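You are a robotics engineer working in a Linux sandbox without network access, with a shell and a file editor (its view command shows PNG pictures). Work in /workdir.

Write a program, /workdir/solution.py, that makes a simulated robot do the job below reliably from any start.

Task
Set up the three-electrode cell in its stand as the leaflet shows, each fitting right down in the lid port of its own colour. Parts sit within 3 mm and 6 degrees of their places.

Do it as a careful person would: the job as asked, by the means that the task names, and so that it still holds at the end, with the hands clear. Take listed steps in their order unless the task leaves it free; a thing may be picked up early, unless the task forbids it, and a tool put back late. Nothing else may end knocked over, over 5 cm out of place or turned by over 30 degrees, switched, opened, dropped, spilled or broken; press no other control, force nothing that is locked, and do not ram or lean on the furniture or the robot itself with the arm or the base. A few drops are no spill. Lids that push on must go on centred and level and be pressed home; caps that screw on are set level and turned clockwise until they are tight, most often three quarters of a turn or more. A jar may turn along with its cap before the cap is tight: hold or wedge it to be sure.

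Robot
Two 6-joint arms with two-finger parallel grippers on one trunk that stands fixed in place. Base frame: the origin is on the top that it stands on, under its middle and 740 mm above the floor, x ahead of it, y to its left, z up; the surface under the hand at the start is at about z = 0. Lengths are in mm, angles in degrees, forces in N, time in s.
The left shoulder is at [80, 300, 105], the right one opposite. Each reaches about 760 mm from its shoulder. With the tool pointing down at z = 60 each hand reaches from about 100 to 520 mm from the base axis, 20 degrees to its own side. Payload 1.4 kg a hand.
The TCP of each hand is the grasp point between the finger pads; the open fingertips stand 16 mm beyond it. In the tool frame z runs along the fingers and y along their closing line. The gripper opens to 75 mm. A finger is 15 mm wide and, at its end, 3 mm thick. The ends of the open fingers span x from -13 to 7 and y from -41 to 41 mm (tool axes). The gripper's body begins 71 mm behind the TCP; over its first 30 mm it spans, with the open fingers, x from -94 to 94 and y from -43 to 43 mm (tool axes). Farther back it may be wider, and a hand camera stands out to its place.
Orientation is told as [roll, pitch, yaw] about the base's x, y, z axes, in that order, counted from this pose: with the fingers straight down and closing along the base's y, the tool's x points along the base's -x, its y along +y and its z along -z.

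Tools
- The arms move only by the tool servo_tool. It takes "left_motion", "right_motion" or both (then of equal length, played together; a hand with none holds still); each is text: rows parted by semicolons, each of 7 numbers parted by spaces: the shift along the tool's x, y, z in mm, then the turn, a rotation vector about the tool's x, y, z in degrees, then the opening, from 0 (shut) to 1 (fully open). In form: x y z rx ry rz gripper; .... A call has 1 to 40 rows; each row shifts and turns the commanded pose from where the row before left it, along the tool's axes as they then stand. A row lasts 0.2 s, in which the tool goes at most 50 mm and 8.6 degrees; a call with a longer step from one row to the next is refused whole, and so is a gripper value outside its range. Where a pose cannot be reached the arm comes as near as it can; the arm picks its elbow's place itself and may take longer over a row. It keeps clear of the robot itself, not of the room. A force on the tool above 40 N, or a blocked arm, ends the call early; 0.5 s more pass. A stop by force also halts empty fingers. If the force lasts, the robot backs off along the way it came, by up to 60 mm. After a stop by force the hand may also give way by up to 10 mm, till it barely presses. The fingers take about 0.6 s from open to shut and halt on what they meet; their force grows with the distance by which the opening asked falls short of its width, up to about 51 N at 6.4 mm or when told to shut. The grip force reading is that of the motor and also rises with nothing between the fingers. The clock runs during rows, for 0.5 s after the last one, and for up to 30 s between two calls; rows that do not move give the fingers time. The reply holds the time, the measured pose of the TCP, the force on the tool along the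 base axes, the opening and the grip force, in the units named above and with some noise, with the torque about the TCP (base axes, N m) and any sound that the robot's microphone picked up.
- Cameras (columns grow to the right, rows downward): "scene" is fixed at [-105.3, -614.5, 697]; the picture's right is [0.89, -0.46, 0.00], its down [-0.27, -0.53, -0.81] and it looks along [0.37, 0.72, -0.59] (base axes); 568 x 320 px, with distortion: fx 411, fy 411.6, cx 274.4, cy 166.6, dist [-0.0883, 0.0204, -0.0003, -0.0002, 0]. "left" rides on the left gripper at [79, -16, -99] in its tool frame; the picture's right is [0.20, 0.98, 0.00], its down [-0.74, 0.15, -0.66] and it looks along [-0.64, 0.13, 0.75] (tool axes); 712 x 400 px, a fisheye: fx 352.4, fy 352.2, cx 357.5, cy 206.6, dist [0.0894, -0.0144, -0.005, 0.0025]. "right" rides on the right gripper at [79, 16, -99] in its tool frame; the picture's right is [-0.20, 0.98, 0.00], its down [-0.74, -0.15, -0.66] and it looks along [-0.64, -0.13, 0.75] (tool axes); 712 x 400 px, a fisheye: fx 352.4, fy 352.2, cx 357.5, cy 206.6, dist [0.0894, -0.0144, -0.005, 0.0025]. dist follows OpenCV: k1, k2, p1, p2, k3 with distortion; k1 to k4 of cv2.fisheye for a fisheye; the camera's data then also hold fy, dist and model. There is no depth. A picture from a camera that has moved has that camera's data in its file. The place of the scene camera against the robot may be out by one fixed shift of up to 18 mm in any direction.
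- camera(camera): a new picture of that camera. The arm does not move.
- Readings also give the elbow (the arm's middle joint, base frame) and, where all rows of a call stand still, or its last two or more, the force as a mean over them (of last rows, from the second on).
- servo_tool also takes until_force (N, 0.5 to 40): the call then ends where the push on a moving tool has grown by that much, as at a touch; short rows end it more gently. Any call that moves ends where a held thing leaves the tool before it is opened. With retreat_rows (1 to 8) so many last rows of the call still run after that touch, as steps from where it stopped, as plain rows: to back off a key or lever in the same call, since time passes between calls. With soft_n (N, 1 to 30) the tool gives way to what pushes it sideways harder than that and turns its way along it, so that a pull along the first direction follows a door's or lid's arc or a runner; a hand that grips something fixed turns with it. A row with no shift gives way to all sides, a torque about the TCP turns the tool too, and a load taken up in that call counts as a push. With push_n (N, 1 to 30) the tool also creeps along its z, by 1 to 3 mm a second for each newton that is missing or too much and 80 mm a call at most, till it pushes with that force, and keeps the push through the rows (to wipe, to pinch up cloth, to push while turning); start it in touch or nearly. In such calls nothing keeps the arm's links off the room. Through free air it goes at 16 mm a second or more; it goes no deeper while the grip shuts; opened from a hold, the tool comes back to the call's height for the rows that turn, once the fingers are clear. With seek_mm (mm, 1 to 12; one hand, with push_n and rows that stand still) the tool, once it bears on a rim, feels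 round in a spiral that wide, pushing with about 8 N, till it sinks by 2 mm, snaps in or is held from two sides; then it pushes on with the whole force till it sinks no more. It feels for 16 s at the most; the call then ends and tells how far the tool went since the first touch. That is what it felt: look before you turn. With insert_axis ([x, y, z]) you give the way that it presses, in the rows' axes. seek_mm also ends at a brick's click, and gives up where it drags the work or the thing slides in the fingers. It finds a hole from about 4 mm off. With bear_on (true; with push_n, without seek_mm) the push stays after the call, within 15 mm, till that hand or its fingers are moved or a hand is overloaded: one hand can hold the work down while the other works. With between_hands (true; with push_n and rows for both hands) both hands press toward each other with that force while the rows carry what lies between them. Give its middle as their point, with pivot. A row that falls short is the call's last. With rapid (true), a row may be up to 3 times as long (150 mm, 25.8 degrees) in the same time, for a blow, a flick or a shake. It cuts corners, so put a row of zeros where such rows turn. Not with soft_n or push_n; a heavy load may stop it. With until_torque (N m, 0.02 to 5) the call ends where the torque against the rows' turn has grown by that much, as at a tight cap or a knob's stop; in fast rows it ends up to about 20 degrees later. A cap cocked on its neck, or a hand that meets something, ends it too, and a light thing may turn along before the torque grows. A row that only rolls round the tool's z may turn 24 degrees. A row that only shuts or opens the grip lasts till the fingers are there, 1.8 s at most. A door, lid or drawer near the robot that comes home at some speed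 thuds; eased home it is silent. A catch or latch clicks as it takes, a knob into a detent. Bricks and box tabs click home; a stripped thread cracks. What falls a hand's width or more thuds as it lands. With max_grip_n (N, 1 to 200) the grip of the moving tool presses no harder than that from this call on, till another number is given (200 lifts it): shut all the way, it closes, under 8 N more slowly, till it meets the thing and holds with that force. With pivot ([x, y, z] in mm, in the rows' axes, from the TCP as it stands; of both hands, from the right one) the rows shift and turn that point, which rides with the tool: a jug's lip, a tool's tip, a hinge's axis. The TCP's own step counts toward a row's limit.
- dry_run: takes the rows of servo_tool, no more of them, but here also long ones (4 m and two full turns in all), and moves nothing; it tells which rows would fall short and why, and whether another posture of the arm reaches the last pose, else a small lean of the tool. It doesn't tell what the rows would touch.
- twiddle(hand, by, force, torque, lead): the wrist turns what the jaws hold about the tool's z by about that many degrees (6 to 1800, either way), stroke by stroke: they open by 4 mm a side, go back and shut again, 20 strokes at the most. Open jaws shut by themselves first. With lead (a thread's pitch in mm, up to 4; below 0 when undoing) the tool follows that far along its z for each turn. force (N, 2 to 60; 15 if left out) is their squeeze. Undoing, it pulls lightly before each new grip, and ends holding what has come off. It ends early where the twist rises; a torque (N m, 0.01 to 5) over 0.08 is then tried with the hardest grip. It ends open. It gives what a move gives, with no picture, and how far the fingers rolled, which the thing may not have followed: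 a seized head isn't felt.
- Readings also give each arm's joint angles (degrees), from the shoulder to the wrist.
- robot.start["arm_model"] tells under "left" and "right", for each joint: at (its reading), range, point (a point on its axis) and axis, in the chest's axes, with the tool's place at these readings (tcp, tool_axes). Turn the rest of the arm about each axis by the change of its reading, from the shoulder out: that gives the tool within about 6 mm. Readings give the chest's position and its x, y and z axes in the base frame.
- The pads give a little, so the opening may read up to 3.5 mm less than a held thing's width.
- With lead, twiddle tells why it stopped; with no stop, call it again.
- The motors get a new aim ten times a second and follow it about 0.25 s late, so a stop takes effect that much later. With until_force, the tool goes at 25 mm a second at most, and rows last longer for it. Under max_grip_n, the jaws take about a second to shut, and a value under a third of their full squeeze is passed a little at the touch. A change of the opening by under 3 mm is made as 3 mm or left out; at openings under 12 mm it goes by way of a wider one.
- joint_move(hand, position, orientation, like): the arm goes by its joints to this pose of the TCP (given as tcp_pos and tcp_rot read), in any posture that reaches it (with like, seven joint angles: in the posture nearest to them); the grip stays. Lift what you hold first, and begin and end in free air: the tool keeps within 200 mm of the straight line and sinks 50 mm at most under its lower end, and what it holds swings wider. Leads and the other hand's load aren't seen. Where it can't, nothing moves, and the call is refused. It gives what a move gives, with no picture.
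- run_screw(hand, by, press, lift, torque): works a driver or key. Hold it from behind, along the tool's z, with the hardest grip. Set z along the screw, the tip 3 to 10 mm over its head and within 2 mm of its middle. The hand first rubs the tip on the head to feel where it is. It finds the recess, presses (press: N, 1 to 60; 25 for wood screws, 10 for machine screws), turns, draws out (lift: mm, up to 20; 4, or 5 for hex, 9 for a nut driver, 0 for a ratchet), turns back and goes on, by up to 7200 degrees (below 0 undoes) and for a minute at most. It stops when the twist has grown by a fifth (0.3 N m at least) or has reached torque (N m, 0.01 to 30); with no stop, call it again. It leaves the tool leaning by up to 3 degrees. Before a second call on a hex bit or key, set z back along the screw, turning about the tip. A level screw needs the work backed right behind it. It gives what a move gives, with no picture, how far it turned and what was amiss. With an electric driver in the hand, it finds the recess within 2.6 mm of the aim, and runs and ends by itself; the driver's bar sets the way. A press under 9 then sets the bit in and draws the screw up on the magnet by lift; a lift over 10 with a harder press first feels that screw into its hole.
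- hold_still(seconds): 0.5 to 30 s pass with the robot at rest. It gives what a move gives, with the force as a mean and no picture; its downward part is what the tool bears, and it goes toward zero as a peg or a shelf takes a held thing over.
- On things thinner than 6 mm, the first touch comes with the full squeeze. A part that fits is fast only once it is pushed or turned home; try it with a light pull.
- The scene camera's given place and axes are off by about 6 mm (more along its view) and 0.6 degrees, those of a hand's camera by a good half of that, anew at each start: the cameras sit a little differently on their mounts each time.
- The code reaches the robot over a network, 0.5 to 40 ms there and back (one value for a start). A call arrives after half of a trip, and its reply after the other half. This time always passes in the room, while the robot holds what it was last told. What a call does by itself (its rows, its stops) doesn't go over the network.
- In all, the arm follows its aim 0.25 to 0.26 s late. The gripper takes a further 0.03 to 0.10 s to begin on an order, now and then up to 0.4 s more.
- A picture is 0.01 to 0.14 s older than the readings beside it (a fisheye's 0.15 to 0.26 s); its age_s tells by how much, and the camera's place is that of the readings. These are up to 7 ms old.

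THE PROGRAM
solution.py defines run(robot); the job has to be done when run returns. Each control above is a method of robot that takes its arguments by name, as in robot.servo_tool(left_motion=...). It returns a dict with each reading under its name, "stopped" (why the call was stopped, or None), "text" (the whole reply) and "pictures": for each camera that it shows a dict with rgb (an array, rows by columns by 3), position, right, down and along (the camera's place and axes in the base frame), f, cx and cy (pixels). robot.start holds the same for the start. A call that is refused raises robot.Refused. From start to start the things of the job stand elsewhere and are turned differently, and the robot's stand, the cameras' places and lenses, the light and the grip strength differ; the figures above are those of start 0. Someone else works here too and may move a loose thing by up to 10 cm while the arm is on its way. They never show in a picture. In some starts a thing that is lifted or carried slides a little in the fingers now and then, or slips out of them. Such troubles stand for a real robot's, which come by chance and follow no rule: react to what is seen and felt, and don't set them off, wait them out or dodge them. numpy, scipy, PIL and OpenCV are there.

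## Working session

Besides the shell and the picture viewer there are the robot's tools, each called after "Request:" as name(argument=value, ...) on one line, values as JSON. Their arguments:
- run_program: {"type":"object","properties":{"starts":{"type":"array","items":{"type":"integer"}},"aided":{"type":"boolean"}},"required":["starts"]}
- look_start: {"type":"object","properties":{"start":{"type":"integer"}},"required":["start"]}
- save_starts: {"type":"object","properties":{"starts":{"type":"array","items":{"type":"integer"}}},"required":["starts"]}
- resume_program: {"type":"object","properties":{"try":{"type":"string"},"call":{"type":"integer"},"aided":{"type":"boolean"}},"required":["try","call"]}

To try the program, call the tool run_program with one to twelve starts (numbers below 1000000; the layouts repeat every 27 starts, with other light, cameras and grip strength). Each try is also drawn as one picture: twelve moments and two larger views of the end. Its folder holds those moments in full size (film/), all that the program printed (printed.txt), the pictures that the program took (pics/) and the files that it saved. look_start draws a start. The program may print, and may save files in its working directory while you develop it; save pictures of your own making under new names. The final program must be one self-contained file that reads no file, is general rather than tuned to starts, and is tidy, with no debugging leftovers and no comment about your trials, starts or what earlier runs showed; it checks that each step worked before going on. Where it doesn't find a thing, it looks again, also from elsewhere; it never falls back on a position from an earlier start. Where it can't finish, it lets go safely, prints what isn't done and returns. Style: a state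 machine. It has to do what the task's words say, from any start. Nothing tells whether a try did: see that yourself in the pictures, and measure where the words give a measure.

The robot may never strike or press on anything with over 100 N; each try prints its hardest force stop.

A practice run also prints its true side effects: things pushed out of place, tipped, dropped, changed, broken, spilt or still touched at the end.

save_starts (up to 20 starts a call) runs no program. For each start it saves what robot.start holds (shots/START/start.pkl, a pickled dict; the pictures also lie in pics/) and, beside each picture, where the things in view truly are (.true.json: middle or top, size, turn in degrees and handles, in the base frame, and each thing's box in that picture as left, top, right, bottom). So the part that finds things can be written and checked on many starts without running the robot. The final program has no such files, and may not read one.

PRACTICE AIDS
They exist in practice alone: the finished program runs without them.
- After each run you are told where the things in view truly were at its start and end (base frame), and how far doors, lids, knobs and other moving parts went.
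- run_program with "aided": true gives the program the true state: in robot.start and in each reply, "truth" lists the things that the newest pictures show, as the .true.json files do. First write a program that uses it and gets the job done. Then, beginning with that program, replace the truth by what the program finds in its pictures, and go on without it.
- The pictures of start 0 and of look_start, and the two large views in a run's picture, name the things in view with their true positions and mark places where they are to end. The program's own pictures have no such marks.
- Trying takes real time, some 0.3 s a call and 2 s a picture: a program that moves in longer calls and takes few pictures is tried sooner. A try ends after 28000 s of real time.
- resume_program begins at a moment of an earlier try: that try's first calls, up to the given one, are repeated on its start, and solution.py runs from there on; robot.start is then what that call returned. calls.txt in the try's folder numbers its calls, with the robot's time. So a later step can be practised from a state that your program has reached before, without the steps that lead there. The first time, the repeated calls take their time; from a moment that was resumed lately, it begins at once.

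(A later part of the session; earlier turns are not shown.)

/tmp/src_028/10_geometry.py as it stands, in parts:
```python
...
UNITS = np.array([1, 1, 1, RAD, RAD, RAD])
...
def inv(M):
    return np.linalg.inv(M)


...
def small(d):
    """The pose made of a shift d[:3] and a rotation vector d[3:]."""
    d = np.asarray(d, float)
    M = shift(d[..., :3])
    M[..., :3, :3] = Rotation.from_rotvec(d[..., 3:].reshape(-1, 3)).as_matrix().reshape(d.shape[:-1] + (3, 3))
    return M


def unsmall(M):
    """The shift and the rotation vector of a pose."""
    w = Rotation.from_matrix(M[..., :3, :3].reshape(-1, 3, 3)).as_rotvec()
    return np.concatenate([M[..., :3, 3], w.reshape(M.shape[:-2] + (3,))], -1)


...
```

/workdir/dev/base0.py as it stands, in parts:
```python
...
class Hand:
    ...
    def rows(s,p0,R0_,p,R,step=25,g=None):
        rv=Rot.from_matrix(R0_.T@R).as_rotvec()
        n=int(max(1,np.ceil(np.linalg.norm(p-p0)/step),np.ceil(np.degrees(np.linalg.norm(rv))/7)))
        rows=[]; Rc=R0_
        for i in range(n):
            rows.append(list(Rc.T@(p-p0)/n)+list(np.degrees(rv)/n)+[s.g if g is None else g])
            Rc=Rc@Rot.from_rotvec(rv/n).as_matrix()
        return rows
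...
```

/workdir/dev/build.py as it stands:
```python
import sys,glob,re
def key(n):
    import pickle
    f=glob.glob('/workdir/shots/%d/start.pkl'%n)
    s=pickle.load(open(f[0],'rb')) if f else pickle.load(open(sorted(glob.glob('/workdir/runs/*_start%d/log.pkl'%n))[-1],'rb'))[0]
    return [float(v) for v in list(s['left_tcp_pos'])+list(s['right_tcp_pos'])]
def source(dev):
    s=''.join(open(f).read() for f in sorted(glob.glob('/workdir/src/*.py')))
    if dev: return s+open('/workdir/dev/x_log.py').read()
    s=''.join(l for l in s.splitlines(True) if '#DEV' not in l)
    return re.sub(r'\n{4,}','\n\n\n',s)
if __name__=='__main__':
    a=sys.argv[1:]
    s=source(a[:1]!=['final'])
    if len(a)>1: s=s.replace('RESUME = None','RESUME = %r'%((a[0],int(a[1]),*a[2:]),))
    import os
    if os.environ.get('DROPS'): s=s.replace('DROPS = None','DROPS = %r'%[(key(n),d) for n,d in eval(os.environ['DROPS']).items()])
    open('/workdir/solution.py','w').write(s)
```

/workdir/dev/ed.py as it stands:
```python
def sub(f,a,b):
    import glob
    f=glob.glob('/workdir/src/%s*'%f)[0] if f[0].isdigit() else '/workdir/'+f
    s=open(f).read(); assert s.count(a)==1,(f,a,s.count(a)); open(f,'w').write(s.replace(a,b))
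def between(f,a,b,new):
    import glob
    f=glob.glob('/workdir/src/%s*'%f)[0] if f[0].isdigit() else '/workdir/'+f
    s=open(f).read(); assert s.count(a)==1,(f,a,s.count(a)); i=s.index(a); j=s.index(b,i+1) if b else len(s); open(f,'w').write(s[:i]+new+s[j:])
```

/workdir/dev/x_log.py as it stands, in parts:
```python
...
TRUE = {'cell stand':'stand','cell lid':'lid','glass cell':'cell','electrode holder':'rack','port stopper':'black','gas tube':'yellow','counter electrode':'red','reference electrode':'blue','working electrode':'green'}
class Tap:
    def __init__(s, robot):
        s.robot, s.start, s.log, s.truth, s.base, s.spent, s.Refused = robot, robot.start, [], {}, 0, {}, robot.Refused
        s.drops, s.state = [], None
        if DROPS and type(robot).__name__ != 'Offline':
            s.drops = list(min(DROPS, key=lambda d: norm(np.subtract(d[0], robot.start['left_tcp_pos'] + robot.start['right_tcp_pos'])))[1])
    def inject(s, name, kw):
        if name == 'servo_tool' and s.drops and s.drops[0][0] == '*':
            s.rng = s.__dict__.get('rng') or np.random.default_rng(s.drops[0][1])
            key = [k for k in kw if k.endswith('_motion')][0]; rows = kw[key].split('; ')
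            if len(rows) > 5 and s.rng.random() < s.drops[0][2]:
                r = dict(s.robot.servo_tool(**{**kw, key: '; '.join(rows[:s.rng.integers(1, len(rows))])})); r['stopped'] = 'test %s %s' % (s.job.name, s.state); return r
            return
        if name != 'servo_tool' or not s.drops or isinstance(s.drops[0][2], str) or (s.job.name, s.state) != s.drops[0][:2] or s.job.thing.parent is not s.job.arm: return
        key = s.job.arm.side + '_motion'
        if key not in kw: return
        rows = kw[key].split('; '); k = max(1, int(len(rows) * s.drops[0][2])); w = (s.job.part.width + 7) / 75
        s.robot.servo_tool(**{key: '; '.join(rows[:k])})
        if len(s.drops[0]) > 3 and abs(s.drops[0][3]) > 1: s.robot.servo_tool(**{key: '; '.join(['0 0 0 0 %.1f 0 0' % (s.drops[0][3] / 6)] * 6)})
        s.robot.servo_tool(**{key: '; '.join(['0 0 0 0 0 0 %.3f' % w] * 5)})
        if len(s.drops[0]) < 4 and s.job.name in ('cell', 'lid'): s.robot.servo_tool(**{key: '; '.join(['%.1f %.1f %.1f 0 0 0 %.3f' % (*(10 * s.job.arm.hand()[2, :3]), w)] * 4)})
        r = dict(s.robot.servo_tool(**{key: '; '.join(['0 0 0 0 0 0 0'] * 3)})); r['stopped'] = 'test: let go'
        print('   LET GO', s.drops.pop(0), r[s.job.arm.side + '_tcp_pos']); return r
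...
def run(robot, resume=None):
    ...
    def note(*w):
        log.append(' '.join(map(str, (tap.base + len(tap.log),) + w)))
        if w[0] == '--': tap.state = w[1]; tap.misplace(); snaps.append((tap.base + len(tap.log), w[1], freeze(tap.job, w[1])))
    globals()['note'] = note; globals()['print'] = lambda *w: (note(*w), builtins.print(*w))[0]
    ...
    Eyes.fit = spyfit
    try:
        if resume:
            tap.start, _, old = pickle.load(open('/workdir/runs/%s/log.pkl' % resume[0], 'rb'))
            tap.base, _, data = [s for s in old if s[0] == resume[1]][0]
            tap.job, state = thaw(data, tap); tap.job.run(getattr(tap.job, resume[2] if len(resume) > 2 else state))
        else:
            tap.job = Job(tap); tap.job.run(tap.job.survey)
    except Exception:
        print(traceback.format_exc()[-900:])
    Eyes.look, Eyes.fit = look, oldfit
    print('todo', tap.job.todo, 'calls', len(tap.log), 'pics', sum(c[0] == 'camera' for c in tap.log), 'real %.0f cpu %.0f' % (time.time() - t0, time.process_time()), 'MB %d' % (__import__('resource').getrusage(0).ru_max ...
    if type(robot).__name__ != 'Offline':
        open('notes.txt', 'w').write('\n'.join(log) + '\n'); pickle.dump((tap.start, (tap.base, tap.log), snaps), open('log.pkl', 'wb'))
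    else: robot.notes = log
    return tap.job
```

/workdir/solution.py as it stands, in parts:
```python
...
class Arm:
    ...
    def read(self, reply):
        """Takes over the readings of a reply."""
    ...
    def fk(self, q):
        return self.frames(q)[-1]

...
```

```bash
cd /workdir; cl(){ sed 's/np.float64//g; s/np.int64//g; s/array//g' | cut -c1-170; }; for r in 032_start25 027_start2014 025_start2009; do echo == $r; grep -n -B7 -A7 "TEXT.*left the tool" runs/$r/notes.txt | grep -v "STOP\|Setback\|recover\|retrieve" | cut -d- -f2- | cl; done; echo; grep -l "left the tool" runs/*/printed.txt | tr '\n' ' '; ls runs | wc -l;  grep -n "^10[0-6] " runs/032_start8/notes.txt | cl | head -30; head -24 runs/032_start2/notes.txt | cl
```

```text
== 032_start25
14    look r cel+
14 -- grasp cell
15 grip miss [0.3 2.  1.1]
17 grip miss [1.3 0.  0.3]
18 width 56.1 22.6
18 -- lift cell
17:19    TEXT 19 ['stopped in row 13 (right hand): the held thing left the tool; the commanded pose is now the measured one']
19       truth [306.0, -132.0, 35.0] -45.0 0 inhand [29.6 12.3 68.6]
23    look r sta+ cel-
== 027_start2014
48    look r 
50    look r lid+
50 -- grasp lid
51 grip miss [0.4 0.1 0.7]
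52 width 58.1 35.4
52 -- lift lid
97:53    TEXT 53 ['stopped in row 8 (right hand): the held thing left the tool; the commanded pose is now the measured one']
53       truth [353.0, -20.0, 10.0] -53.0 0 inhand [12.8  0.7 51. ]
57    look r lid-
== 025_start2009
21    look r sta+ gre+ red+ bla+ rac+ cel+
21 -- grasp cell
22 grip miss [ 0.3 -1.4 -1.3]
23 width 56.4 22.2
23 -- lift cell
24 -- carry cell
26:25    TEXT 25 ['stopped in row 7 (right hand): the held thing left the tool; the commanded pose is now the measured one']
29    look r sta+ cel-
31 -- choose cell
-
75 -- grasp lid
76 grip miss [ 1.7 -1.9  0.4]
78 grip miss [ 2.2  0.3 -0.1]
79 width 58.0 32.1
79 -- lift lid
80 -- carry lid
98:81    TEXT 81 ['stopped in row 9 (right hand): the held thing left the tool; the commanded pose is now the measured one']
85    look r sta+ lid- cel+
87 -- choose lid

runs/025_start2009/printed.txt runs/027_start2014/printed.txt runs/028_start3026/printed.txt runs/032_start25/printed.txt 125
204:100       truth [265.0, -196.0, 98.0] 37.0 8 inhand [ 8.1  5.8 21.3]
205:100       fit black 0.68 n37 su13 [ 1.4 -0.3 -1.6  0.2  1.9 -0.1]
206:100    look l sta+ lid+ cel+ bla+
207:100 seen [-1.82 -4.23  0.79] lean 0.6 lid 5.0 [-0.5  0.8]
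208:101    TRUTH moved 101 glass cell [254.0, -211.0, 51.0] [253.0, -213.0, 50.0] 0
209:101    TRUTH moved 101 cell lid [255.0, -211.0, 86.0] [252.0, -213.0, 85.0] 0
210:101       truth [262.0, -197.0, 109.0] 41.0 7 inhand [ 7.8  6.7 19.5]
211:101 down [-0.09 -1.69 11.17] [-1.   0.3 -0.4]
212:102       truth [262.0, -197.0, 99.0] 41.0 6 inhand [ 7.7  6.5 20.1]
213:102 down [-0.04 -1.97  1.77] [ 0.7 -0.5  2.1]
214:103       truth [262.0, -197.0, 99.0] 41.0 6 inhand [ 7.6  6.4 20.2]
215:103       fit black 0.46 n40 su16 [ 0.3  0.1 -1.8  0.   0.2  0. ]
216:103       fit black 0.53 n40 su1 [ 1.4 -0.1  0.9 -0.4 -3.4  0. ]
217:103    look l sta+ lid+ cel+ bla-
218:103 seen [-0.87 -1.68  1.84] lean 0.2 lid 8.4 [-0.8  0.6]
219:104    TRUTH moved 104 cell lid [253.0, -213.0, 85.0] [253.0, -213.0, 92.0] 3
220:104       truth [260.0, -197.0, 108.0] 45.0 6 inhand [ 8.   8.1 20.1]
221:104 down [-0.44 -0.75 10.67] [ 0.4  0.4 -1.3]
222:105    TRUTH moved 105 cell lid [253.0, -213.0, 92.0] [254.0, -213.0, 85.0] 0
223:105       truth [261.0, -196.0, 98.0] 45.0 6 inhand [ 7.3  8.5 20.4]
224:105 down [-1.14 -1.53  0.81] [1.  0.3 2.4]
225:106       truth [261.0, -196.0, 98.0] 45.0 6 inhand [ 7.3  8.5 20.4]
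226:106       fit black 0.51 n37 su5 [ 0.7  0.8 -0.8  0.  -0.3 -0. ]
227:106       fit black 0.52 n37 su4 [ 0.3  0.9 -0.5  0.8  5.1 -0. ]
228:106    look l sta+ lid+ cel+ bla-
229:106 seen [-2.05 -1.67  0.85] lean 0.5 lid 12.5 [-1.2  0.8]
230:106 -- release black
0 -- survey None
4    look l 
6    look r sta+ gre+ blu+ red+ bla+ rac+ cel+
8    look l lid+
8 -- choose None
8 left tilt 20 rise 62
8 -- approach cell
10    look l lid+ cel+
10 -- choose cell
10 left tilt 20 rise 62
10 -- approach cell
12    look l lid+ cel+
14    look l lid+ cel-
14 Setback: the cell is not where it was.
14 -- recover cell
16 -- choose cell
18    look r sta+ cel+
18 right tilt 44 rise 62
18 -- approach cell
19    STOP 19 test cell approach
19 Setback: the left arm stopped short (test cell approach).
19 -- recover cell
21 -- choose cell
21 right tilt 44 rise 62
```

```bash
cd /workdir/dev; python3 - <<'E'
from ed import *
sub('dev/x_log.py','''        s.robot.servo_tool(**{key: '; '.join(rows[:k])})
''','''        if isinstance(s.drops[0][2], int):
            k = min(s.drops[0][2], len(rows) - 2); arm = s.job.arm; rows = rows[:k] + [x.rsplit(' ', 1)[0] + ' %.3f' % (w + 0.05) for x in rows[k:k + 3]]
            r = dict(s.robot.servo_tool(**{key: '; '.join(rows)})); r['stopped'] = 'test: let go'; aim = arm.aim; arm.read(r)
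            for x in rows: aim = aim @ small(np.array(x.split()[:6], float) * UNITS)
            step = unsmall(inv(aim) @ arm.fk(arm.q + arm.sag)) / UNITS
            s.robot.servo_tool(**{key: ' '.join('%.4f' % v for v in step) + ' %.3f; 0 0 0 0 0 0 0; 0 0 0 0 0 0 0; 0 0 0 0 0 0 0' % w}); r[arm.side + '_gripper_width'] = 0.0
            print('   LET GO', s.drops.pop(0), 'of', len(kw[key].split('; ')), r[arm.side + '_tcp_pos'], [(t['centre'], t['tilt']) for t in r.get('truth') or [] if TRUE.get(t['name']) == s.job.name]); return r
        s.robot.servo_tool(**{key: '; '.join(rows[:k])})
''')
sub('dev/x_log.py',"""        if w[0] == '--': tap.state = w[1];""","""        if w[0] == '--' and tap.drops and tap.drops[-1][0] == 'end' and tap.drops[-1][1] not in tap.job.todo: raise Early
        if w[0] == '--': tap.state = w[1];""")
sub('dev/x_log.py',"""    except Exception:
        print(traceback""","""    except Early:
        pass
    except Exception:
        print(traceback""")
sub('dev/x_log.py',"class Tap:","class Early(Exception): pass\nclass Tap:")
E
grep -n "def small" -A8 ../src/10_geometry.py; cd ..; D=$(python3 -c "
import random; random.seed(1)
print({n:[('cell','carry',random.randint(4,12)),('lid','carry',random.randint(4,12)),('end','lid','x')] for n in (0,2,4,5,7,10,13,15,18,21,22,24)})"); echo $D; DROPS="$D" python3 dev/build.py && python3 -c "import solution" && grep -c Early solution.py
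```

```text
58:def small(d):
59-    """The pose made of a shift d[:3] and a rotation vector d[3:]."""
60-    d = np.asarray(d, float)
61-    M = shift(d[..., :3])
62-    M[..., :3, :3] = Rotation.from_rotvec(d[..., 3:].reshape(-1, 3)).as_matrix().reshape(d.shape[:-1] + (3, 3))
63-    return M
64-
65-
66-def unsmall(M):
{0: [('cell', 'carry', 6), ('lid', 'carry', 5), ('end', 'lid', 'x')], 2: [('cell', 'carry', 8), ('lid', 'carry', 5), ('end', 'lid', 'x')], 4: [('cell', 'carry', 11), ('lid', 'carry', 11), ('end', 'lid', 'x')], 5: [('cell', 'carry', 11), ('lid', 'carry', 10), ('end', 'lid', 'x')], 7: [('cell', 'carry', 7), ('lid', 'carry', 5), ('end', 'lid', 'x')], 10: [('cell', 'carry', 11), ('lid', 'carry', 4), ('end', 'lid', 'x')], 13: [('cell', 'carry', 10), ('lid', 'carry', 10), ('end', 'lid', 'x')], 15: [('cell', 'carry', 4), ('lid', 'carry', 11), ('end', 'lid', 'x')], 18: [('cell', 'carry', 8), ('lid', 'carry', 7), ('end', 'lid', 'x')], 21: [('cell', 'carry', 5), ('lid', 'carry', 9), ('end', 'lid', 'x')], 22: [('cell', 'carry', 4), ('lid', 'carry', 4), ('end', 'lid', 'x')], 24: [('cell', 'carry', 4), ('lid', 'carry', 12), ('end', 'lid', 'x')]}
3
```

Request:
run_program(starts=[0,2,4,5,7,10,13,15,18,21,22,24], aided=true)

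```text
start 0: the program ran to its end; ended at 159 s after 33 calls; force stops 0; side effects: none; picture: runs/033_start0/film.png
truly, at the start (base frame, mm): cell stand middle [293.0, 167.0, 18.0], turned -149.0 degrees; glass cell middle [370.0, 338.0, 35.0], turned 109.0 degrees; cell lid middle [352.0, 427.0, 10.0], turned 163.0 degrees; port stopper middle [137.0, -91.0, 77.0], turned -93.0 degrees; gas tube middle [134.0, -171.0, 66.0], turned -93.0 degrees; counter electrode middle [141.0, -11.0, 73.0], turned -93.0 degrees; reference electrode middle [136.0, -131.0, 80.0], turned -93.0 degrees; working electrode middle [139.0, -51.0, 87.0], turned -93.0 degrees; leaflet middle [536.0, 200.0, 133.0], turned -90.0 degrees; cap middle [610.0, -310.0, 129.0], turned -80.0 degrees; lab bottle middle [610.0, -310.0, 68.0], turned -80.0 degrees; conical flask middle [610.0, -430.0, 73.0], turned -90.0 degrees; electrode holder middle [137.0, -91.0, 39.0], turned -93.0 degrees; box of nitrile gloves middle [610.0, 650.0, 33.0], turned -86.0 degrees
truly, at the end (base frame, mm): cell stand middle [293.0, 167.0, 18.0], turned -149.0 degrees; glass cell middle [397.0, 269.0, 29.0], turned 116.0 degrees; cell lid middle [352.0, 427.0, 10.0], turned 163.0 degrees; port stopper middle [137.0, -91.0, 77.0], turned -93.0 degrees; gas tube middle [134.0, -171.0, 66.0], turned -93.0 degrees; counter electrode middle [141.0, -11.0, 73.0], turned -93.0 degrees; reference electrode middle [136.0, -131.0, 80.0], turned -93.0 degrees; working electrode middle [139.0, -51.0, 87.0], turned -93.0 degrees; electrode holder middle [137.0, -91.0, 39.0], turned -93.0 degrees; leaflet middle [536.0, 200.0, 133.0], turned -90.0 degrees; cap middle [610.0, -310.0, 129.0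], turned -80.0 degrees; conical flask middle [610.0, -430.0, 73.0], turned -90.0 degrees; lab bottle middle [610.0, -310.0, 68.0], turned -80.0 degrees
   LET GO ('cell', 'carry', 6) of 15 [307.7, 179.7, 123.8] [([397.0, 269.0, 29.0], 90)]
Setback: the left arm stopped short (test: let go).
Setback: the cell is not where it was.
Setback: no hand can carry the cell to its place.
Setback: no hand can carry the cell to its place.
Setback: no hand can carry the cell to its place.
Not done: cell, lid, black, yellow, red, blue, green.
todo ['cell', 'lid', 'black', 'yellow', 'red', 'blue', 'green'] calls 32 pics 7 real 380 cpu 85 MB 350 {'ser': 133, 'cam': 25}

start 2: the program ran to its end; ended at 306 s after 113 calls; force stops 0; side effects: none; picture: runs/033_start2/film.png
truly, at the start (base frame, mm): cell stand middle [230.0, 159.0, 18.0], turned 130.0 degrees; glass cell middle [234.0, 329.0, 35.0], turned -68.0 degrees; cell lid middle [366.0, 405.0, 10.0], turned -14.0 degrees; port stopper middle [143.0, -88.0, 77.0], turned -71.0 degrees; gas tube middle [169.0, -164.0, 66.0], turned -71.0 degrees; counter electrode middle [117.0, -13.0, 73.0], turned -71.0 degrees; reference electrode middle [156.0, -126.0, 80.0], turned -71.0 degrees; working electrode middle [130.0, -51.0, 87.0], turned -71.0 degrees; cap middle [610.0, -310.0, 129.0], turned -80.0 degrees; lab bottle middle [610.0, -310.0, 68.0], turned -80.0 degrees; leaflet middle [560.0, 115.0, 133.0], turned -96.0 degrees; conical flask middle [610.0, -430.0, 73.0], turned -90.0 degrees; electrode holder middle [143.0, -88.0, 39.0], turned -71.0 degrees; box of nitrile gloves middle [610.0, 650.0, 33.0], turned -86.0 degrees
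truly, at the end (base frame, mm): cell stand middle [230.0, 159.0, 18.0], turned 130.0 degrees; glass cell middle [230.0, 159.0, 50.0], turned -130.0 degrees; cell lid middle [231.0, 159.0, 85.0], turned 130.0 degrees; port stopper middle [143.0, -88.0, 77.0], turned -71.0 degrees; gas tube middle [169.0, -164.0, 66.0], turned -71.0 degrees; counter electrode middle [117.0, -13.0, 73.0], turned -71.0 degrees; reference electrode middle [156.0, -126.0, 80.0], turned -71.0 degrees; working electrode middle [130.0, -51.0, 87.0], turned -71.0 degrees; electrode holder middle [143.0, -88.0, 39.0], turned -71.0 degrees; leaflet middle [560.0, 115.0, 133.0], turned -96.0 degrees
   LET GO ('cell', 'carry', 8) of 18 [240.6, 196.7, 114.6] [([280.0, 298.0, 29.0], 90)]
Setback: the left arm stopped short (test: let go).
Setback: the cell is not where it was.
   LET GO ('lid', 'carry', 5) of 36 [338.9, 309.9, 90.5] [([358.0, 352.0, 10.0], 0)]
Setback: the left arm stopped short (test: let go).
Setback: the lid is not where it was.
todo ['black', 'yellow', 'red', 'blue', 'green'] calls 111 pics 38 real 528 cpu 60 MB 667 {'ser': 314, 'cam': 77}

start 4: the program ran to its end; ended at 393 s after 104 calls; force stops 0; side effects: none; picture: runs/033_start4/film.png
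truly, at the start (base frame, mm): cell stand middle [331.0, -220.0, 18.0], turned -84.0 degrees; glass cell middle [291.0, -36.0, 35.0], turned -31.0 degrees; cell lid middle [175.0, -35.0, 10.0], turned 12.0 degrees; port stopper middle [247.0, -461.0, 77.0], turned -72.0 degrees; counter electrode middle [222.0, -385.0, 73.0], turned -72.0 degrees; reference electrode middle [259.0, -499.0, 80.0], turned -72.0 degrees; working electrode middle [234.0, -423.0, 87.0], turned -72.0 degrees; electrode holder middle [247.0, -461.0, 39.0], turned -72.0 degrees; box of nitrile gloves middle [660.0, 300.0, 33.0], turned -86.0 degrees
truly, at the end (base frame, mm): cell stand middle [331.0, -220.0, 18.0], turned -84.0 degrees; glass cell middle [329.0, -233.0, 57.0], turned -87.0 degrees; cell lid middle [175.0, -35.0, 10.0], turned 12.0 degrees; port stopper middle [247.0, -461.0, 77.0], turned -72.0 degrees; gas tube middle [272.0, -537.0, 66.0], turned -76.0 degrees; counter electrode middle [222.0, -385.0, 73.0], turned -72.0 degrees; reference electrode middle [259.0, -499.0, 80.0], turned -72.0 degrees; working electrode middle [234.0, -423.0, 87.0], turned -72.0 degrees; electrode holder middle [247.0, -461.0, 39.0], turned -72.0 degrees
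   TEXT 17 ['stopped in row 11 (right hand): the held thing left the tool; the commanded pose is now the measured one']
Setback: the right arm stopped short (stopped in row 11 (right hand): the held thing left the tool; the commanded pose is now the measured one).
Setback: the cell is not where it was.
   LET GO ('cell', 'carry', 11) of 16 [333.2, -219.5, 130.9] [([329.0, -233.0, 57.0], 59)]
Setback: the right arm stopped short (test: let go).
Setback: the cell is not where it was.
Setback: the cell is not to be found.
Setback: the cell is not to be found.
Not done: cell, lid, black, yellow, red, blue, green.
todo ['cell', 'lid', 'black', 'yellow', 'red', 'blue', 'green'] calls 103 pics 39 real 646 cpu 143 MB 449 {'ser': 279, 'cam': 68}

start 5: the program ran to its end; ended at 441 s after 120 calls; force stops 0; side effects: none; picture: runs/033_start5/film.png
truly, at the start (base frame, mm): cell stand middle [263.0, -325.0, 18.0], turned 22.0 degrees; glass cell middle [367.0, -134.0, 35.0], turned 5.0 degrees; port stopper middle [244.0, -572.0, 77.0], turned -111.0 degrees; gas tube middle [216.0, -647.0, 66.0], turned -111.0 degrees; counter electrode middle [272.0, -497.0, 73.0], turned -111.0 degrees; reference electrode middle [230.0, -609.0, 80.0], turned -111.0 degrees; working electrode middle [258.0, -534.0, 87.0], turned -111.0 degrees; leaflet middle [573.0, -243.0, 133.0], turned -79.0 degrees; box of nitrile gloves middle [660.0, 200.0, 33.0], turned -86.0 degrees; electrode holder middle [244.0, -572.0, 39.0], turned -111.0 degrees
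truly, at the end (base frame, mm): cell stand middle [263.0, -325.0, 18.0], turned 22.0 degrees; glass cell middle [256.0, -335.0, 57.0], turned -32.0 degrees; cell lid middle [241.0, -48.0, 10.0], turned 8.0 degrees; port stopper middle [244.0, -572.0, 77.0], turned -111.0 degrees; gas tube middle [216.0, -647.0, 66.0], turned -111.0 degrees; counter electrode middle [272.0, -497.0, 73.0], turned -111.0 degrees; reference electrode middle [230.0, -609.0, 80.0], turned -111.0 degrees; working electrode middle [258.0, -534.0, 87.0], turned -111.0 degrees; electrode holder middle [244.0, -572.0, 39.0], turned -111.0 degrees; leaflet middle [573.0, -243.0, 133.0], turned -79.0 degrees
   LET GO ('cell', 'carry', 11) of 16 [264.3, -322.7, 120.8] [([256.0, -335.0, 57.0], 58)]
Setback: the right arm stopped short (test: let go).
Setback: the cell is not where it was.
Setback: the cell is not to be found.
Setback: the cell is not to be found.
Setback: the cell is not to be found.
Not done: cell, lid, black, yellow, red, blue, green.
todo ['cell', 'lid', 'black', 'yellow', 'red', 'blue', 'green'] calls 119 pics 49 real 727 cpu 161 MB 412 {'ser': 309, 'cam': 84}

start 7: the program ran to its end; ended at 475 s after 130 calls; force stops 0; side effects: none; picture: runs/033_start7/film.png
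truly, at the start (base frame, mm): cell stand middle [248.0, -237.0, 18.0], turned 152.0 degrees; glass cell middle [204.0, -101.0, 35.0], turned -117.0 degrees; cell lid middle [490.0, -58.0, 10.0], turned 36.0 degrees; port stopper middle [263.0, -487.0, 77.0], turned -122.0 degrees; gas tube middle [220.0, -555.0, 66.0], turned -122.0 degrees; counter electrode middle [306.0, -420.0, 73.0], turned -122.0 degrees; reference electrode middle [241.0, -521.0, 80.0], turned -122.0 degrees; working electrode middle [284.0, -454.0, 87.0], turned -122.0 degrees; electrode holder middle [263.0, -487.0, 39.0], turned -122.0 degrees; box of nitrile gloves middle [660.0, 200.0, 33.0], turned -86.0 degrees
truly, at the end (base frame, mm): cell stand middle [248.0, -237.0, 18.0], turned 152.0 degrees; glass cell middle [252.0, -209.0, 70.0], turned -162.0 degrees; cell lid middle [490.0, -58.0, 10.0], turned 36.0 degrees; port stopper middle [263.0, -487.0, 77.0], turned -122.0 degrees; gas tube middle [220.0, -555.0, 66.0], turned -122.0 degrees; counter electrode middle [306.0, -420.0, 73.0], turned -122.0 degrees; reference electrode middle [241.0, -521.0, 80.0], turned -122.0 degrees; working electrode middle [284.0, -454.0, 87.0], turned -122.0 degrees; electrode holder middle [263.0, -487.0, 39.0], turned -122.0 degrees; leaflet middle [558.0, -369.0, 133.0], turned -84.0 degrees
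   LET GO ('cell', 'carry', 7) of 14 [247.4, -236.6, 123.2] [([252.0, -209.0, 70.0], 0)]
Setback: the right arm stopped short (test: let go).
Setback: the cell is not where it was.
Setback: the cell is not to be found.
Setback: the cell is not to be found.
Setback: the cell is not to be found.
Not done: cell, lid, black, yellow, red, blue, green.
todo ['cell', 'lid', 'black', 'yellow', 'red', 'blue', 'green'] calls 129 pics 54 real 829 cpu 179 MB 316 {'ser': 370, 'cam': 105}

start 10: the program ran to its end; ended at 159 s after 68 calls; force stops 0; side effects: none; picture: runs/033_start10/film.png
truly, at the start (base frame, mm): cell stand middle [298.0, -299.0, 18.0], turned 19.0 degrees; glass cell middle [177.0, -153.0, 35.0], turned -120.0 degrees; cell lid middle [266.0, -27.0, 10.0], turned -1.0 degrees; port stopper middle [245.0, -514.0, 77.0], turned -69.0 degrees; gas tube middle [273.0, -589.0, 66.0], turned -69.0 degrees; counter electrode middle [216.0, -439.0, 73.0], turned -69.0 degrees; reference electrode middle [259.0, -552.0, 80.0], turned -69.0 degrees; working electrode middle [231.0, -477.0, 87.0], turned -69.0 degrees; leaflet middle [572.0, -410.0, 133.0], turned -71.0 degrees; electrode holder middle [245.0, -514.0, 39.0], turned -69.0 degrees; box of nitrile gloves middle [660.0, 200.0, 33.0], turned -86.0 degrees
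truly, at the end (base frame, mm): cell stand middle [298.0, -299.0, 18.0], turned 19.0 degrees; glass cell middle [298.0, -299.0, 50.0], turned -141.0 degrees; cell lid middle [299.0, -300.0, 85.0], turned 19.0 degrees; port stopper middle [245.0, -514.0, 77.0], turned -69.0 degrees; gas tube middle [273.0, -589.0, 66.0], turned -69.0 degrees; counter electrode middle [216.0, -439.0, 73.0], turned -69.0 degrees; reference electrode middle [259.0, -552.0, 80.0], turned -69.0 degrees; working electrode middle [231.0, -477.0, 87.0], turned -69.0 degrees; electrode holder middle [245.0, -514.0, 39.0], turned -69.0 degrees; leaflet middle [572.0, -410.0, 133.0], turned -71.0 degrees
   LET GO ('cell', 'carry', 11) of 15 [300.4, -299.1, 120.6] [([298.0, -299.0, 50.0], 0)]
Setback: the right arm stopped short (test: let go).
   LET GO ('lid', 'carry', 4) of 19 [307.6, -145.1, 107.4] [([289.0, -89.0, 10.0], 0)]
Setback: the right arm stopped short (test: let go).
Setback: the lid is not where it was.
todo ['black', 'yellow', 'red', 'blue', 'green'] calls 66 pics 24 real 261 cpu 27 MB 614 {'ser': 139, 'cam': 46}

start 13: the program ran to its end; ended at 500 s after 120 calls; force stops 0; side effects: none; picture: runs/033_start13/film.png
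truly, at the start (base frame, mm): cell stand middle [134.0, 118.0, 18.0], turned 85.0 degrees; glass cell middle [261.0, 232.0, 35.0], turned 68.0 degrees; cell lid middle [353.0, 397.0, 10.0], turned -122.0 degrees; port stopper middle [257.0, -119.0, 77.0], turned -111.0 degrees; gas tube middle [229.0, -194.0, 66.0], turned -111.0 degrees; counter electrode middle [286.0, -45.0, 73.0], turned -111.0 degrees; reference electrode middle [243.0, -157.0, 80.0], turned -111.0 degrees; working electrode middle [272.0, -82.0, 87.0], turned -111.0 degrees; electrode holder middle [257.0, -119.0, 39.0], turned -111.0 degrees; leaflet middle [580.0, 96.0, 133.0], turned -108.0 degrees; lab bottle middle [660.0, -360.0, 68.0], turned -80.0 degrees; conical flask middle [660.0, -480.0, 73.0], turned -90.0 degrees; box of nitrile gloves middle [660.0, 600.0, 33.0], turned -86.0 degrees
truly, at the end (base frame, mm): cell stand middle [134.0, 118.0, 18.0], turned 85.0 degrees; glass cell middle [124.0, 111.0, 57.0], turned 12.0 degrees; cell lid middle [353.0, 397.0, 10.0], turned -122.0 degrees; port stopper middle [257.0, -119.0, 77.0], turned -111.0 degrees; gas tube middle [229.0, -194.0, 66.0], turned -111.0 degrees; counter electrode middle [286.0, -45.0, 73.0], turned -111.0 degrees; reference electrode middle [243.0, -157.0, 80.0], turned -111.0 degrees; working electrode middle [272.0, -82.0, 87.0], turned -111.0 degrees; electrode holder middle [257.0, -119.0, 39.0], turned -111.0 degrees; cap middle [660.0, -360.0, 129.0], turned -80.0 degrees; leaflet middle [580.0, 96.0, 133.0], turned -108.0 degrees
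   LET GO ('cell', 'carry', 10) of 16 [122.7, 101.0, 134.6] [([124.0, 111.0, 57.0], 57)]
Setback: the left arm stopped short (test: let go).
Setback: the cell is not where it was.
Setback: the cell is not to be found.
Setback: the cell is not to be found.
Setback: the cell is not to be found.
Not done: cell, lid, black, yellow, red, blue, green.
todo ['cell', 'lid', 'black', 'yellow', 'red', 'blue', 'green'] calls 119 pics 47 real 803 cpu 202 MB 365 {'ser': 343, 'cam': 82}

start 15: the program ran to its end; ended at 393 s after 150 calls; force stops 0; side effects: none; picture: runs/033_start15/film.png
truly, at the start (base frame, mm): cell stand middle [201.0, 155.0, 18.0], turned 81.0 degrees; glass cell middle [296.0, 309.0, 35.0], turned 119.0 degrees; cell lid middle [273.0, 414.0, 10.0], turned 169.0 degrees; port stopper middle [174.0, -115.0, 77.0], turned -77.0 degrees; gas tube middle [192.0, -193.0, 66.0], turned -77.0 degrees; counter electrode middle [155.0, -38.0, 73.0], turned -77.0 degrees; reference electrode middle [183.0, -154.0, 80.0], turned -77.0 degrees; working electrode middle [164.0, -77.0, 87.0], turned -77.0 degrees; leaflet middle [518.0, 206.0, 133.0], turned -83.0 degrees; cap middle [610.0, -310.0, 129.0], turned -80.0 degrees; lab bottle middle [610.0, -310.0, 68.0], turned -80.0 degrees; conical flask middle [610.0, -430.0, 73.0], turned -90.0 degrees; electrode holder middle [174.0, -115.0, 39.0], turned -77.0 degrees; box of nitrile gloves middle [610.0, 650.0, 33.0], turned -86.0 degrees
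truly, at the end (base frame, mm): cell stand middle [201.0, 155.0, 18.0], turned 81.0 degrees; glass cell middle [201.0, 156.0, 50.0], turned 80.0 degrees; cell lid middle [201.0, 155.0, 85.0], turned -99.0 degrees; port stopper middle [174.0, -115.0, 77.0], turned -77.0 degrees; gas tube middle [192.0, -193.0, 66.0], turned -77.0 degrees; counter electrode middle [155.0, -38.0, 73.0], turned -77.0 degrees; reference electrode middle [183.0, -154.0, 80.0], turned -77.0 degrees; working electrode middle [164.0, -77.0, 87.0], turned -77.0 degrees; electrode holder middle [174.0, -115.0, 39.0], turned -77.0 degrees; leaflet middle [518.0, 206.0, 133.0], turned -83.0 degrees
Setback: the cell is not where it was.
   LET GO ('cell', 'carry', 4) of 14 [222.7, 187.9, 117.9] [([246.0, 281.0, 35.0], 0)]
Setback: the left arm stopped short (test: let go).
Setback: the cell is not where it was.
   TEXT 78 ['stopped in row 7 (left hand): the held thing left the tool; the commanded pose is now the measured one']
Setback: the left arm stopped short (stopped in row 7 (left hand): the held thing left the tool; the commanded pose is now the measured one).
Setback: the lid is not where it was.
   LET GO ('lid', 'carry', 11) of 21 [216.6, 171.2, 139.3] [([195.0, 266.0, 10.0], 0)]
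Setback: the left arm stopped short (test: let go).
Setback: the lid is not where it was.
todo ['black', 'yellow', 'red', 'blue', 'green'] calls 148 pics 54 real 688 cpu 90 MB 616 {'ser': 371, 'cam': 113}

start 18: the program ran to its end; ended at 385 s after 141 calls; force stops 0; side effects: none; picture: runs/033_start18/film.png
truly, at the start (base frame, mm): cell stand middle [234.0, -291.0, 18.0], turned 174.0 degrees; glass cell middle [341.0, -166.0, 35.0], turned -8.0 degrees; cell lid middle [229.0, -108.0, 10.0], turned 123.0 degrees; gas tube middle [223.0, -613.0, 66.0], turned -111.0 degrees; counter electrode middle [280.0, -464.0, 73.0], turned -111.0 degrees; reference electrode middle [237.0, -576.0, 80.0], turned -111.0 degrees; working electrode middle [266.0, -501.0, 87.0], turned -111.0 degrees; leaflet middle [569.0, -203.0, 133.0], turned -72.0 degrees; box of nitrile gloves middle [660.0, 200.0, 33.0], turned -86.0 degrees; electrode holder middle [251.0, -538.0, 39.0], turned -111.0 degrees
truly, at the end (base frame, mm): cell stand middle [234.0, -291.0, 18.0], turned 174.0 degrees; glass cell middle [234.0, -290.0, 50.0], turned 10.0 degrees; cell lid middle [234.0, -291.0, 85.0], turned 174.0 degrees; port stopper middle [251.0, -538.0, 77.0], turned -111.0 degrees; gas tube middle [223.0, -613.0, 66.0], turned -111.0 degrees; counter electrode middle [280.0, -464.0, 73.0], turned -111.0 degrees; reference electrode middle [237.0, -576.0, 80.0], turned -111.0 degrees; working electrode middle [266.0, -501.0, 87.0], turned -111.0 degrees; electrode holder middle [251.0, -538.0, 39.0], turned -111.0 degrees; leaflet middle [569.0, -203.0, 133.0], turned -72.0 degrees
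   LET GO ('cell', 'carry', 8) of 15 [237.0, -288.2, 124.6] [([289.0, -150.0, 29.0], 90)]
Setback: the right arm stopped short (test: let go).
Setback: the cell is not where it was.
   LET GO ('lid', 'carry', 7) of 19 [256.7, -236.0, 135.5] [([243.0, -183.0, 10.0], 0)]
Setback: the right arm stopped short (test: let go).
Setback: the lid is not where it was.
todo ['black', 'yellow', 'red', 'blue', 'green'] calls 139 pics 49 real 703 cpu 91 MB 671 {'ser': 384, 'cam': 96}

start 21: the program ran to its end; ended at 286 s after 110 calls; force stops 0; side effects: none; picture: runs/033_start21/film.png
truly, at the start (base frame, mm): cell stand middle [318.0, -294.0, 18.0], turned 117.0 degrees; glass cell middle [385.0, -94.0, 35.0], turned -13.0 degrees; cell lid middle [133.0, -101.0, 10.0], turned 72.0 degrees; port stopper middle [247.0, -561.0, 77.0], turned -109.0 degrees; gas tube middle [222.0, -637.0, 66.0], turned -109.0 degrees; counter electrode middle [273.0, -486.0, 73.0], turned -109.0 degrees; reference electrode middle [234.0, -599.0, 80.0], turned -109.0 degrees; working electrode middle [260.0, -523.0, 87.0], turned -109.0 degrees; leaflet middle [569.0, -224.0, 133.0], turned -91.0 degrees; box of nitrile gloves middle [660.0, 200.0, 33.0], turned -86.0 degrees; electrode holder middle [247.0, -561.0, 39.0], turned -109.0 degrees
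truly, at the end (base frame, mm): cell stand middle [334.0, -346.0, 18.0], turned 118.0 degrees; glass cell middle [335.0, -346.0, 50.0], turned -29.0 degrees; cell lid middle [335.0, -347.0, 85.0], turned 118.0 degrees; port stopper middle [247.0, -561.0, 77.0], turned -109.0 degrees; gas tube middle [222.0, -637.0, 66.0], turned -109.0 degrees; counter electrode middle [273.0, -486.0, 73.0], turned -109.0 degrees; reference electrode middle [234.0, -599.0, 80.0], turned -109.0 degrees; working electrode middle [260.0, -523.0, 87.0], turned -109.0 degrees; electrode holder middle [247.0, -561.0, 39.0], turned -109.0 degrees; leaflet middle [569.0, -224.0, 133.0], turned -91.0 degrees
   LET GO ('cell', 'carry', 5) of 16 [353.7, -239.6, 129.6] [([370.0, -171.0, 35.0], 0)]
Setback: the right arm stopped short (test: let go).
   TRUTH moved 26 cell stand [318.0, -294.0, 18.0] [334.0, -346.0, 18.0] 0
Setback: the cell is not where it was.
   LET GO ('lid', 'carry', 9) of 21 [302.2, -264.7, 124.7] [([246.0, -225.0, 10.0], 0)]
Setback: the right arm stopped short (test: let go).
Setback: the lid is not where it was.
todo ['black', 'yellow', 'red', 'blue', 'green'] calls 108 pics 38 real 498 cpu 58 MB 614 {'ser': 274, 'cam': 83}

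start 22: the program ran to its end; ended at 254 s after 101 calls; force stops 0; side effects: none; picture: runs/033_start22/film.png
truly, at the start (base frame, mm): cell stand middle [313.0, 234.0, 18.0], turned -145.0 degrees; glass cell middle [554.0, 248.0, 35.0], turned -27.0 degrees; cell lid middle [499.0, 337.0, 10.0], turned 105.0 degrees; port stopper middle [339.0, 81.0, 77.0], turned -130.0 degrees; gas tube middle [287.0, 20.0, 66.0], turned -130.0 degrees; counter electrode middle [390.0, 142.0, 73.0], turned -130.0 degrees; reference electrode middle [313.0, 50.0, 80.0], turned -130.0 degrees; working electrode middle [364.0, 111.0, 87.0], turned -130.0 degrees; cap middle [283.0, -368.0, 129.0], turned -125.0 degrees; lab bottle middle [283.0, -368.0, 68.0], turned -125.0 degrees; electrode holder middle [339.0, 81.0, 39.0], turned -130.0 degrees; leaflet middle [564.0, 20.0, 133.0], turned -137.0 degrees; conical flask middle [198.0, -453.0, 73.0], turned -135.0 degrees
truly, at the end (base frame, mm): cell stand middle [313.0, 234.0, 18.0], turned -145.0 degrees; glass cell middle [313.0, 235.0, 50.0], turned -16.0 degrees; cell lid middle [313.0, 235.0, 85.0], turned -144.0 degrees; port stopper middle [339.0, 81.0, 77.0], turned -130.0 degrees; gas tube middle [287.0, 20.0, 66.0], turned -130.0 degrees; counter electrode middle [390.0, 142.0, 73.0], turned -130.0 degrees; reference electrode middle [313.0, 50.0, 80.0], turned -130.0 degrees; working electrode middle [364.0, 111.0, 87.0], turned -130.0 degrees; electrode holder middle [339.0, 81.0, 39.0], turned -130.0 degrees; leaflet middle [564.0, 20.0, 133.0], turned -137.0 degrees
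   LET GO ('cell', 'carry', 4) of 18 [444.2, 227.7, 150.9] [([504.0, 236.0, 35.0], 0)]
Setback: the left arm stopped short (test: let go).
Setback: the cell is not where it was.
   LET GO ('lid', 'carry', 4) of 22 [417.8, 292.8, 118.3] [([457.0, 316.0, 10.0], 0)]
Setback: the left arm stopped short (test: let go).
Setback: the lid is not where it was.
todo ['black', 'yellow', 'red', 'blue', 'green'] calls 99 pics 34 real 453 cpu 48 MB 631 {'ser': 250, 'cam': 74}

start 24: the program ran to its end; ended at 428 s after 151 calls; force stops 0; side effects: none; picture: runs/033_start24/film.png
truly, at the start (base frame, mm): cell stand middle [282.0, -346.0, 18.0], turned -1.0 degrees; glass cell middle [301.0, -160.0, 35.0], turned -149.0 degrees; cell lid middle [207.0, -38.0, 10.0], turned -40.0 degrees; gas tube middle [210.0, -645.0, 66.0], turned -117.0 degrees; reference electrode middle [229.0, -609.0, 80.0], turned -117.0 degrees; working electrode middle [265.0, -538.0, 87.0], turned -117.0 degrees; leaflet middle [535.0, -224.0, 133.0], turned -91.0 degrees; box of nitrile gloves middle [660.0, 200.0, 33.0], turned -86.0 degrees; electrode holder middle [247.0, -574.0, 39.0], turned -117.0 degrees
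truly, at the end (base frame, mm): cell stand middle [282.0, -346.0, 18.0], turned -1.0 degrees; glass cell middle [225.0, -182.0, 29.0], turned 106.0 degrees; cell lid middle [207.0, -38.0, 10.0], turned -40.0 degrees; port stopper middle [247.0, -574.0, 77.0], turned -117.0 degrees; gas tube middle [210.0, -645.0, 66.0], turned -117.0 degrees; counter electrode middle [284.0, -503.0, 73.0], turned -117.0 degrees; reference electrode middle [229.0, -609.0, 80.0], turned -117.0 degrees; working electrode middle [265.0, -538.0, 87.0], turned -117.0 degrees; leaflet middle [535.0, -224.0, 133.0], turned -91.0 degrees; electrode holder middle [247.0, -574.0, 39.0], turned -117.0 degrees
d short (out of reach).
   TEXT 107 ["right hand out of reach, approached as far as the arm can: row 30 (row 30: the arm would meet the robot's body; short by 5.0 mm and 0.0 degrees)"]
Setback: the right arm stopped short (out of reach).
   TEXT 113 ["right hand out of reach, approached as far as the arm can: row 29 (row 29: the arm would meet the robot's body; short by 5.0 mm and 0.0 degrees)"]
Setback: the right arm stopped short (out of reach).
   TEXT 119 ["right hand out of reach, approached as far as the arm can: row 27 (row 27: the arm would meet the robot's body; short by 5.0 mm and 0.0 degrees)"]
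Setback: the right arm stopped short (out of reach).
   TEXT 125 ["right hand out of reach, approached as far as the arm can: row 30 (row 30: the arm would meet the robot's body; short by 6.0 mm and 0.0 degrees)"]
Setback: the right arm stopped short (out of reach).
   TEXT 131 ["right hand out of reach, approached as far as the arm can: row 28 (row 28: the arm would meet the robot's body; short by 6.0 mm and 0.0 degrees)"]
Setback: the right arm stopped short (out of reach).
   TEXT 137 ["right hand out of reach, approached as far as the arm can: row 20 (row 20: the arm would meet the robot's body; short by 6.0 mm and 0.0 degrees)"]
Setback: the right arm stopped short (out of reach).
   TEXT 143 ["right hand out of reach, approached as far as the arm can: row 21 (row 21: the arm would meet the robot's body; short by 5.0 mm and 0.0 degrees)"]
Setback: the right arm stopped short (out of reach).
   TEXT 145 ["right hand out of reach, approached as far as the arm can: row 1 (row 1: the arm would meet the robot's body; short by 4.0 mm and 0.0 degrees)"]
   TEXT 147 ["right hand out of reach, approached as far as the arm can: row 4 (row 4: the arm would meet the robot's body; short by 6.0 mm and 0.0 degrees)"]
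   TEXT 148 ["right hand out of reach, approached as far as the arm can: row 1 (row 1: the arm would meet the robot's body; short by 5.0 mm and 4.0 degrees)"]
   TEXT 149 ["right hand out of reach, approached as far as the arm can: row 1 (row 1: the arm would meet the robot's body; short by 5.0 mm and 5.0 degrees)"]
   TEXT 150 ["right hand out of reach, approached as far as the arm can: row 1 (row 1: the arm would meet the robot's body; short by 6.0 mm and 3.0 degrees)"]
Not done: cell, lid, black, yellow, red, blue, green.
todo ['cell', 'lid', 'black', 'yellow', 'red', 'blue', 'green'] calls 150 pics 45 real 712 cpu 75 MB 695 {'ser': 449, 'cam': 84}
```

```bash
cd /workdir; ls runs | tail -20; ls runs/033_start15; grep -n -i "label\|lid" runs/033_start15/notes.txt | head -40; cat runs/033_start15/printed.txt | tail -20
```

```text
032_start11
032_start17
032_start2
032_start23
032_start25
032_start5
032_start8
032_start9
033_start0
033_start10
033_start13
033_start15
033_start18
033_start2
033_start21
033_start22
033_start24
033_start4
033_start5
033_start7
calls.txt
film
film.png
log.pkl
notes.txt
pics
printed.txt
solution.py
4:8    look l lid+ cel+
8:10    look l lid+
9:12    look l lid+ cel-
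13:16    look l lid+ cel+
16:18    look l lid+
17:20    look l lid+ cel+
42:38    look l sta+ lid+ gre+ bla+ rac+ cel+
93:56 seen [0.48 0.62 5.51] lean 0.5 lid -92.3 [-266.7   32. ]
101:59 seen [1.12 1.87 2.23] lean 0.9 lid -92.3 [-266.7   32. ]
107:63 sits cell [0.14 0.25 0.37] lean 0.3 lid -92.3 [-266.7   32. ]
113:71 label 0.0
115:71 -- approach lid
116:73    look l sta+ lid+
117:75    look l lid+
118:75 -- grasp lid
121:77 -- lift lid
126:78 -- recover lid
127:78 -- retrieve lid
128:82    look l sta+ lid-
129:82 Setback: the lid is not where it was.
130:82 -- recover lid
131:84 -- choose lid
133:86    look l sta+ lid+ cel+
141:94    look r sta+ lid+ red+ rac+ cel+
142:94 label 0.0
144:94 -- approach lid
146:96    look l sta+ lid+ cel+
148:98    look l sta+ lid+ cel+
149:98 -- grasp lid
152:100 -- lift lid
154:101 -- carry lid
156:102    LET GO ('lid', 'carry', 11) of 21 [216.6, 171.2, 139.3] [([195.0, 266.0, 10.0], 0)]
160:103 -- recover lid
161:103 -- retrieve lid
162:107    look l lid- red+ rac+
163:107 Setback: the lid is not where it was.
164:107 -- recover lid
165:109 -- choose lid
169:113    look l sta+ lid+ cel-
171:115    look l sta+ lid+ cel+
Setback: the cell is not where it was.
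   LET GO ('cell', 'carry', 4) of 14 [222.7, 187.9, 117.9] [([246.0, 281.0, 35.0], 0)]
Setback: the left arm stopped short (test: let go).
Setback: the cell is not where it was.
   TEXT 78 ['stopped in row 7 (left hand): the held thing left the tool; the commanded pose is now the measured one']
Setback: the left arm stopped short (stopped in row 7 (left hand): the held thing left the tool; the commanded pose is now the measured one).
Setback: the lid is not where it was.
   LET GO ('lid', 'carry', 11) of 21 [216.6, 171.2, 139.3] [([195.0, 266.0, 10.0], 0)]
Setback: the left arm stopped short (test: let go).
Setback: the lid is not where it was.
todo ['black', 'yellow', 'red', 'blue', 'green'] calls 148 pics 54 real 688 cpu 90 MB 616 {'ser': 371, 'cam': 113}
```

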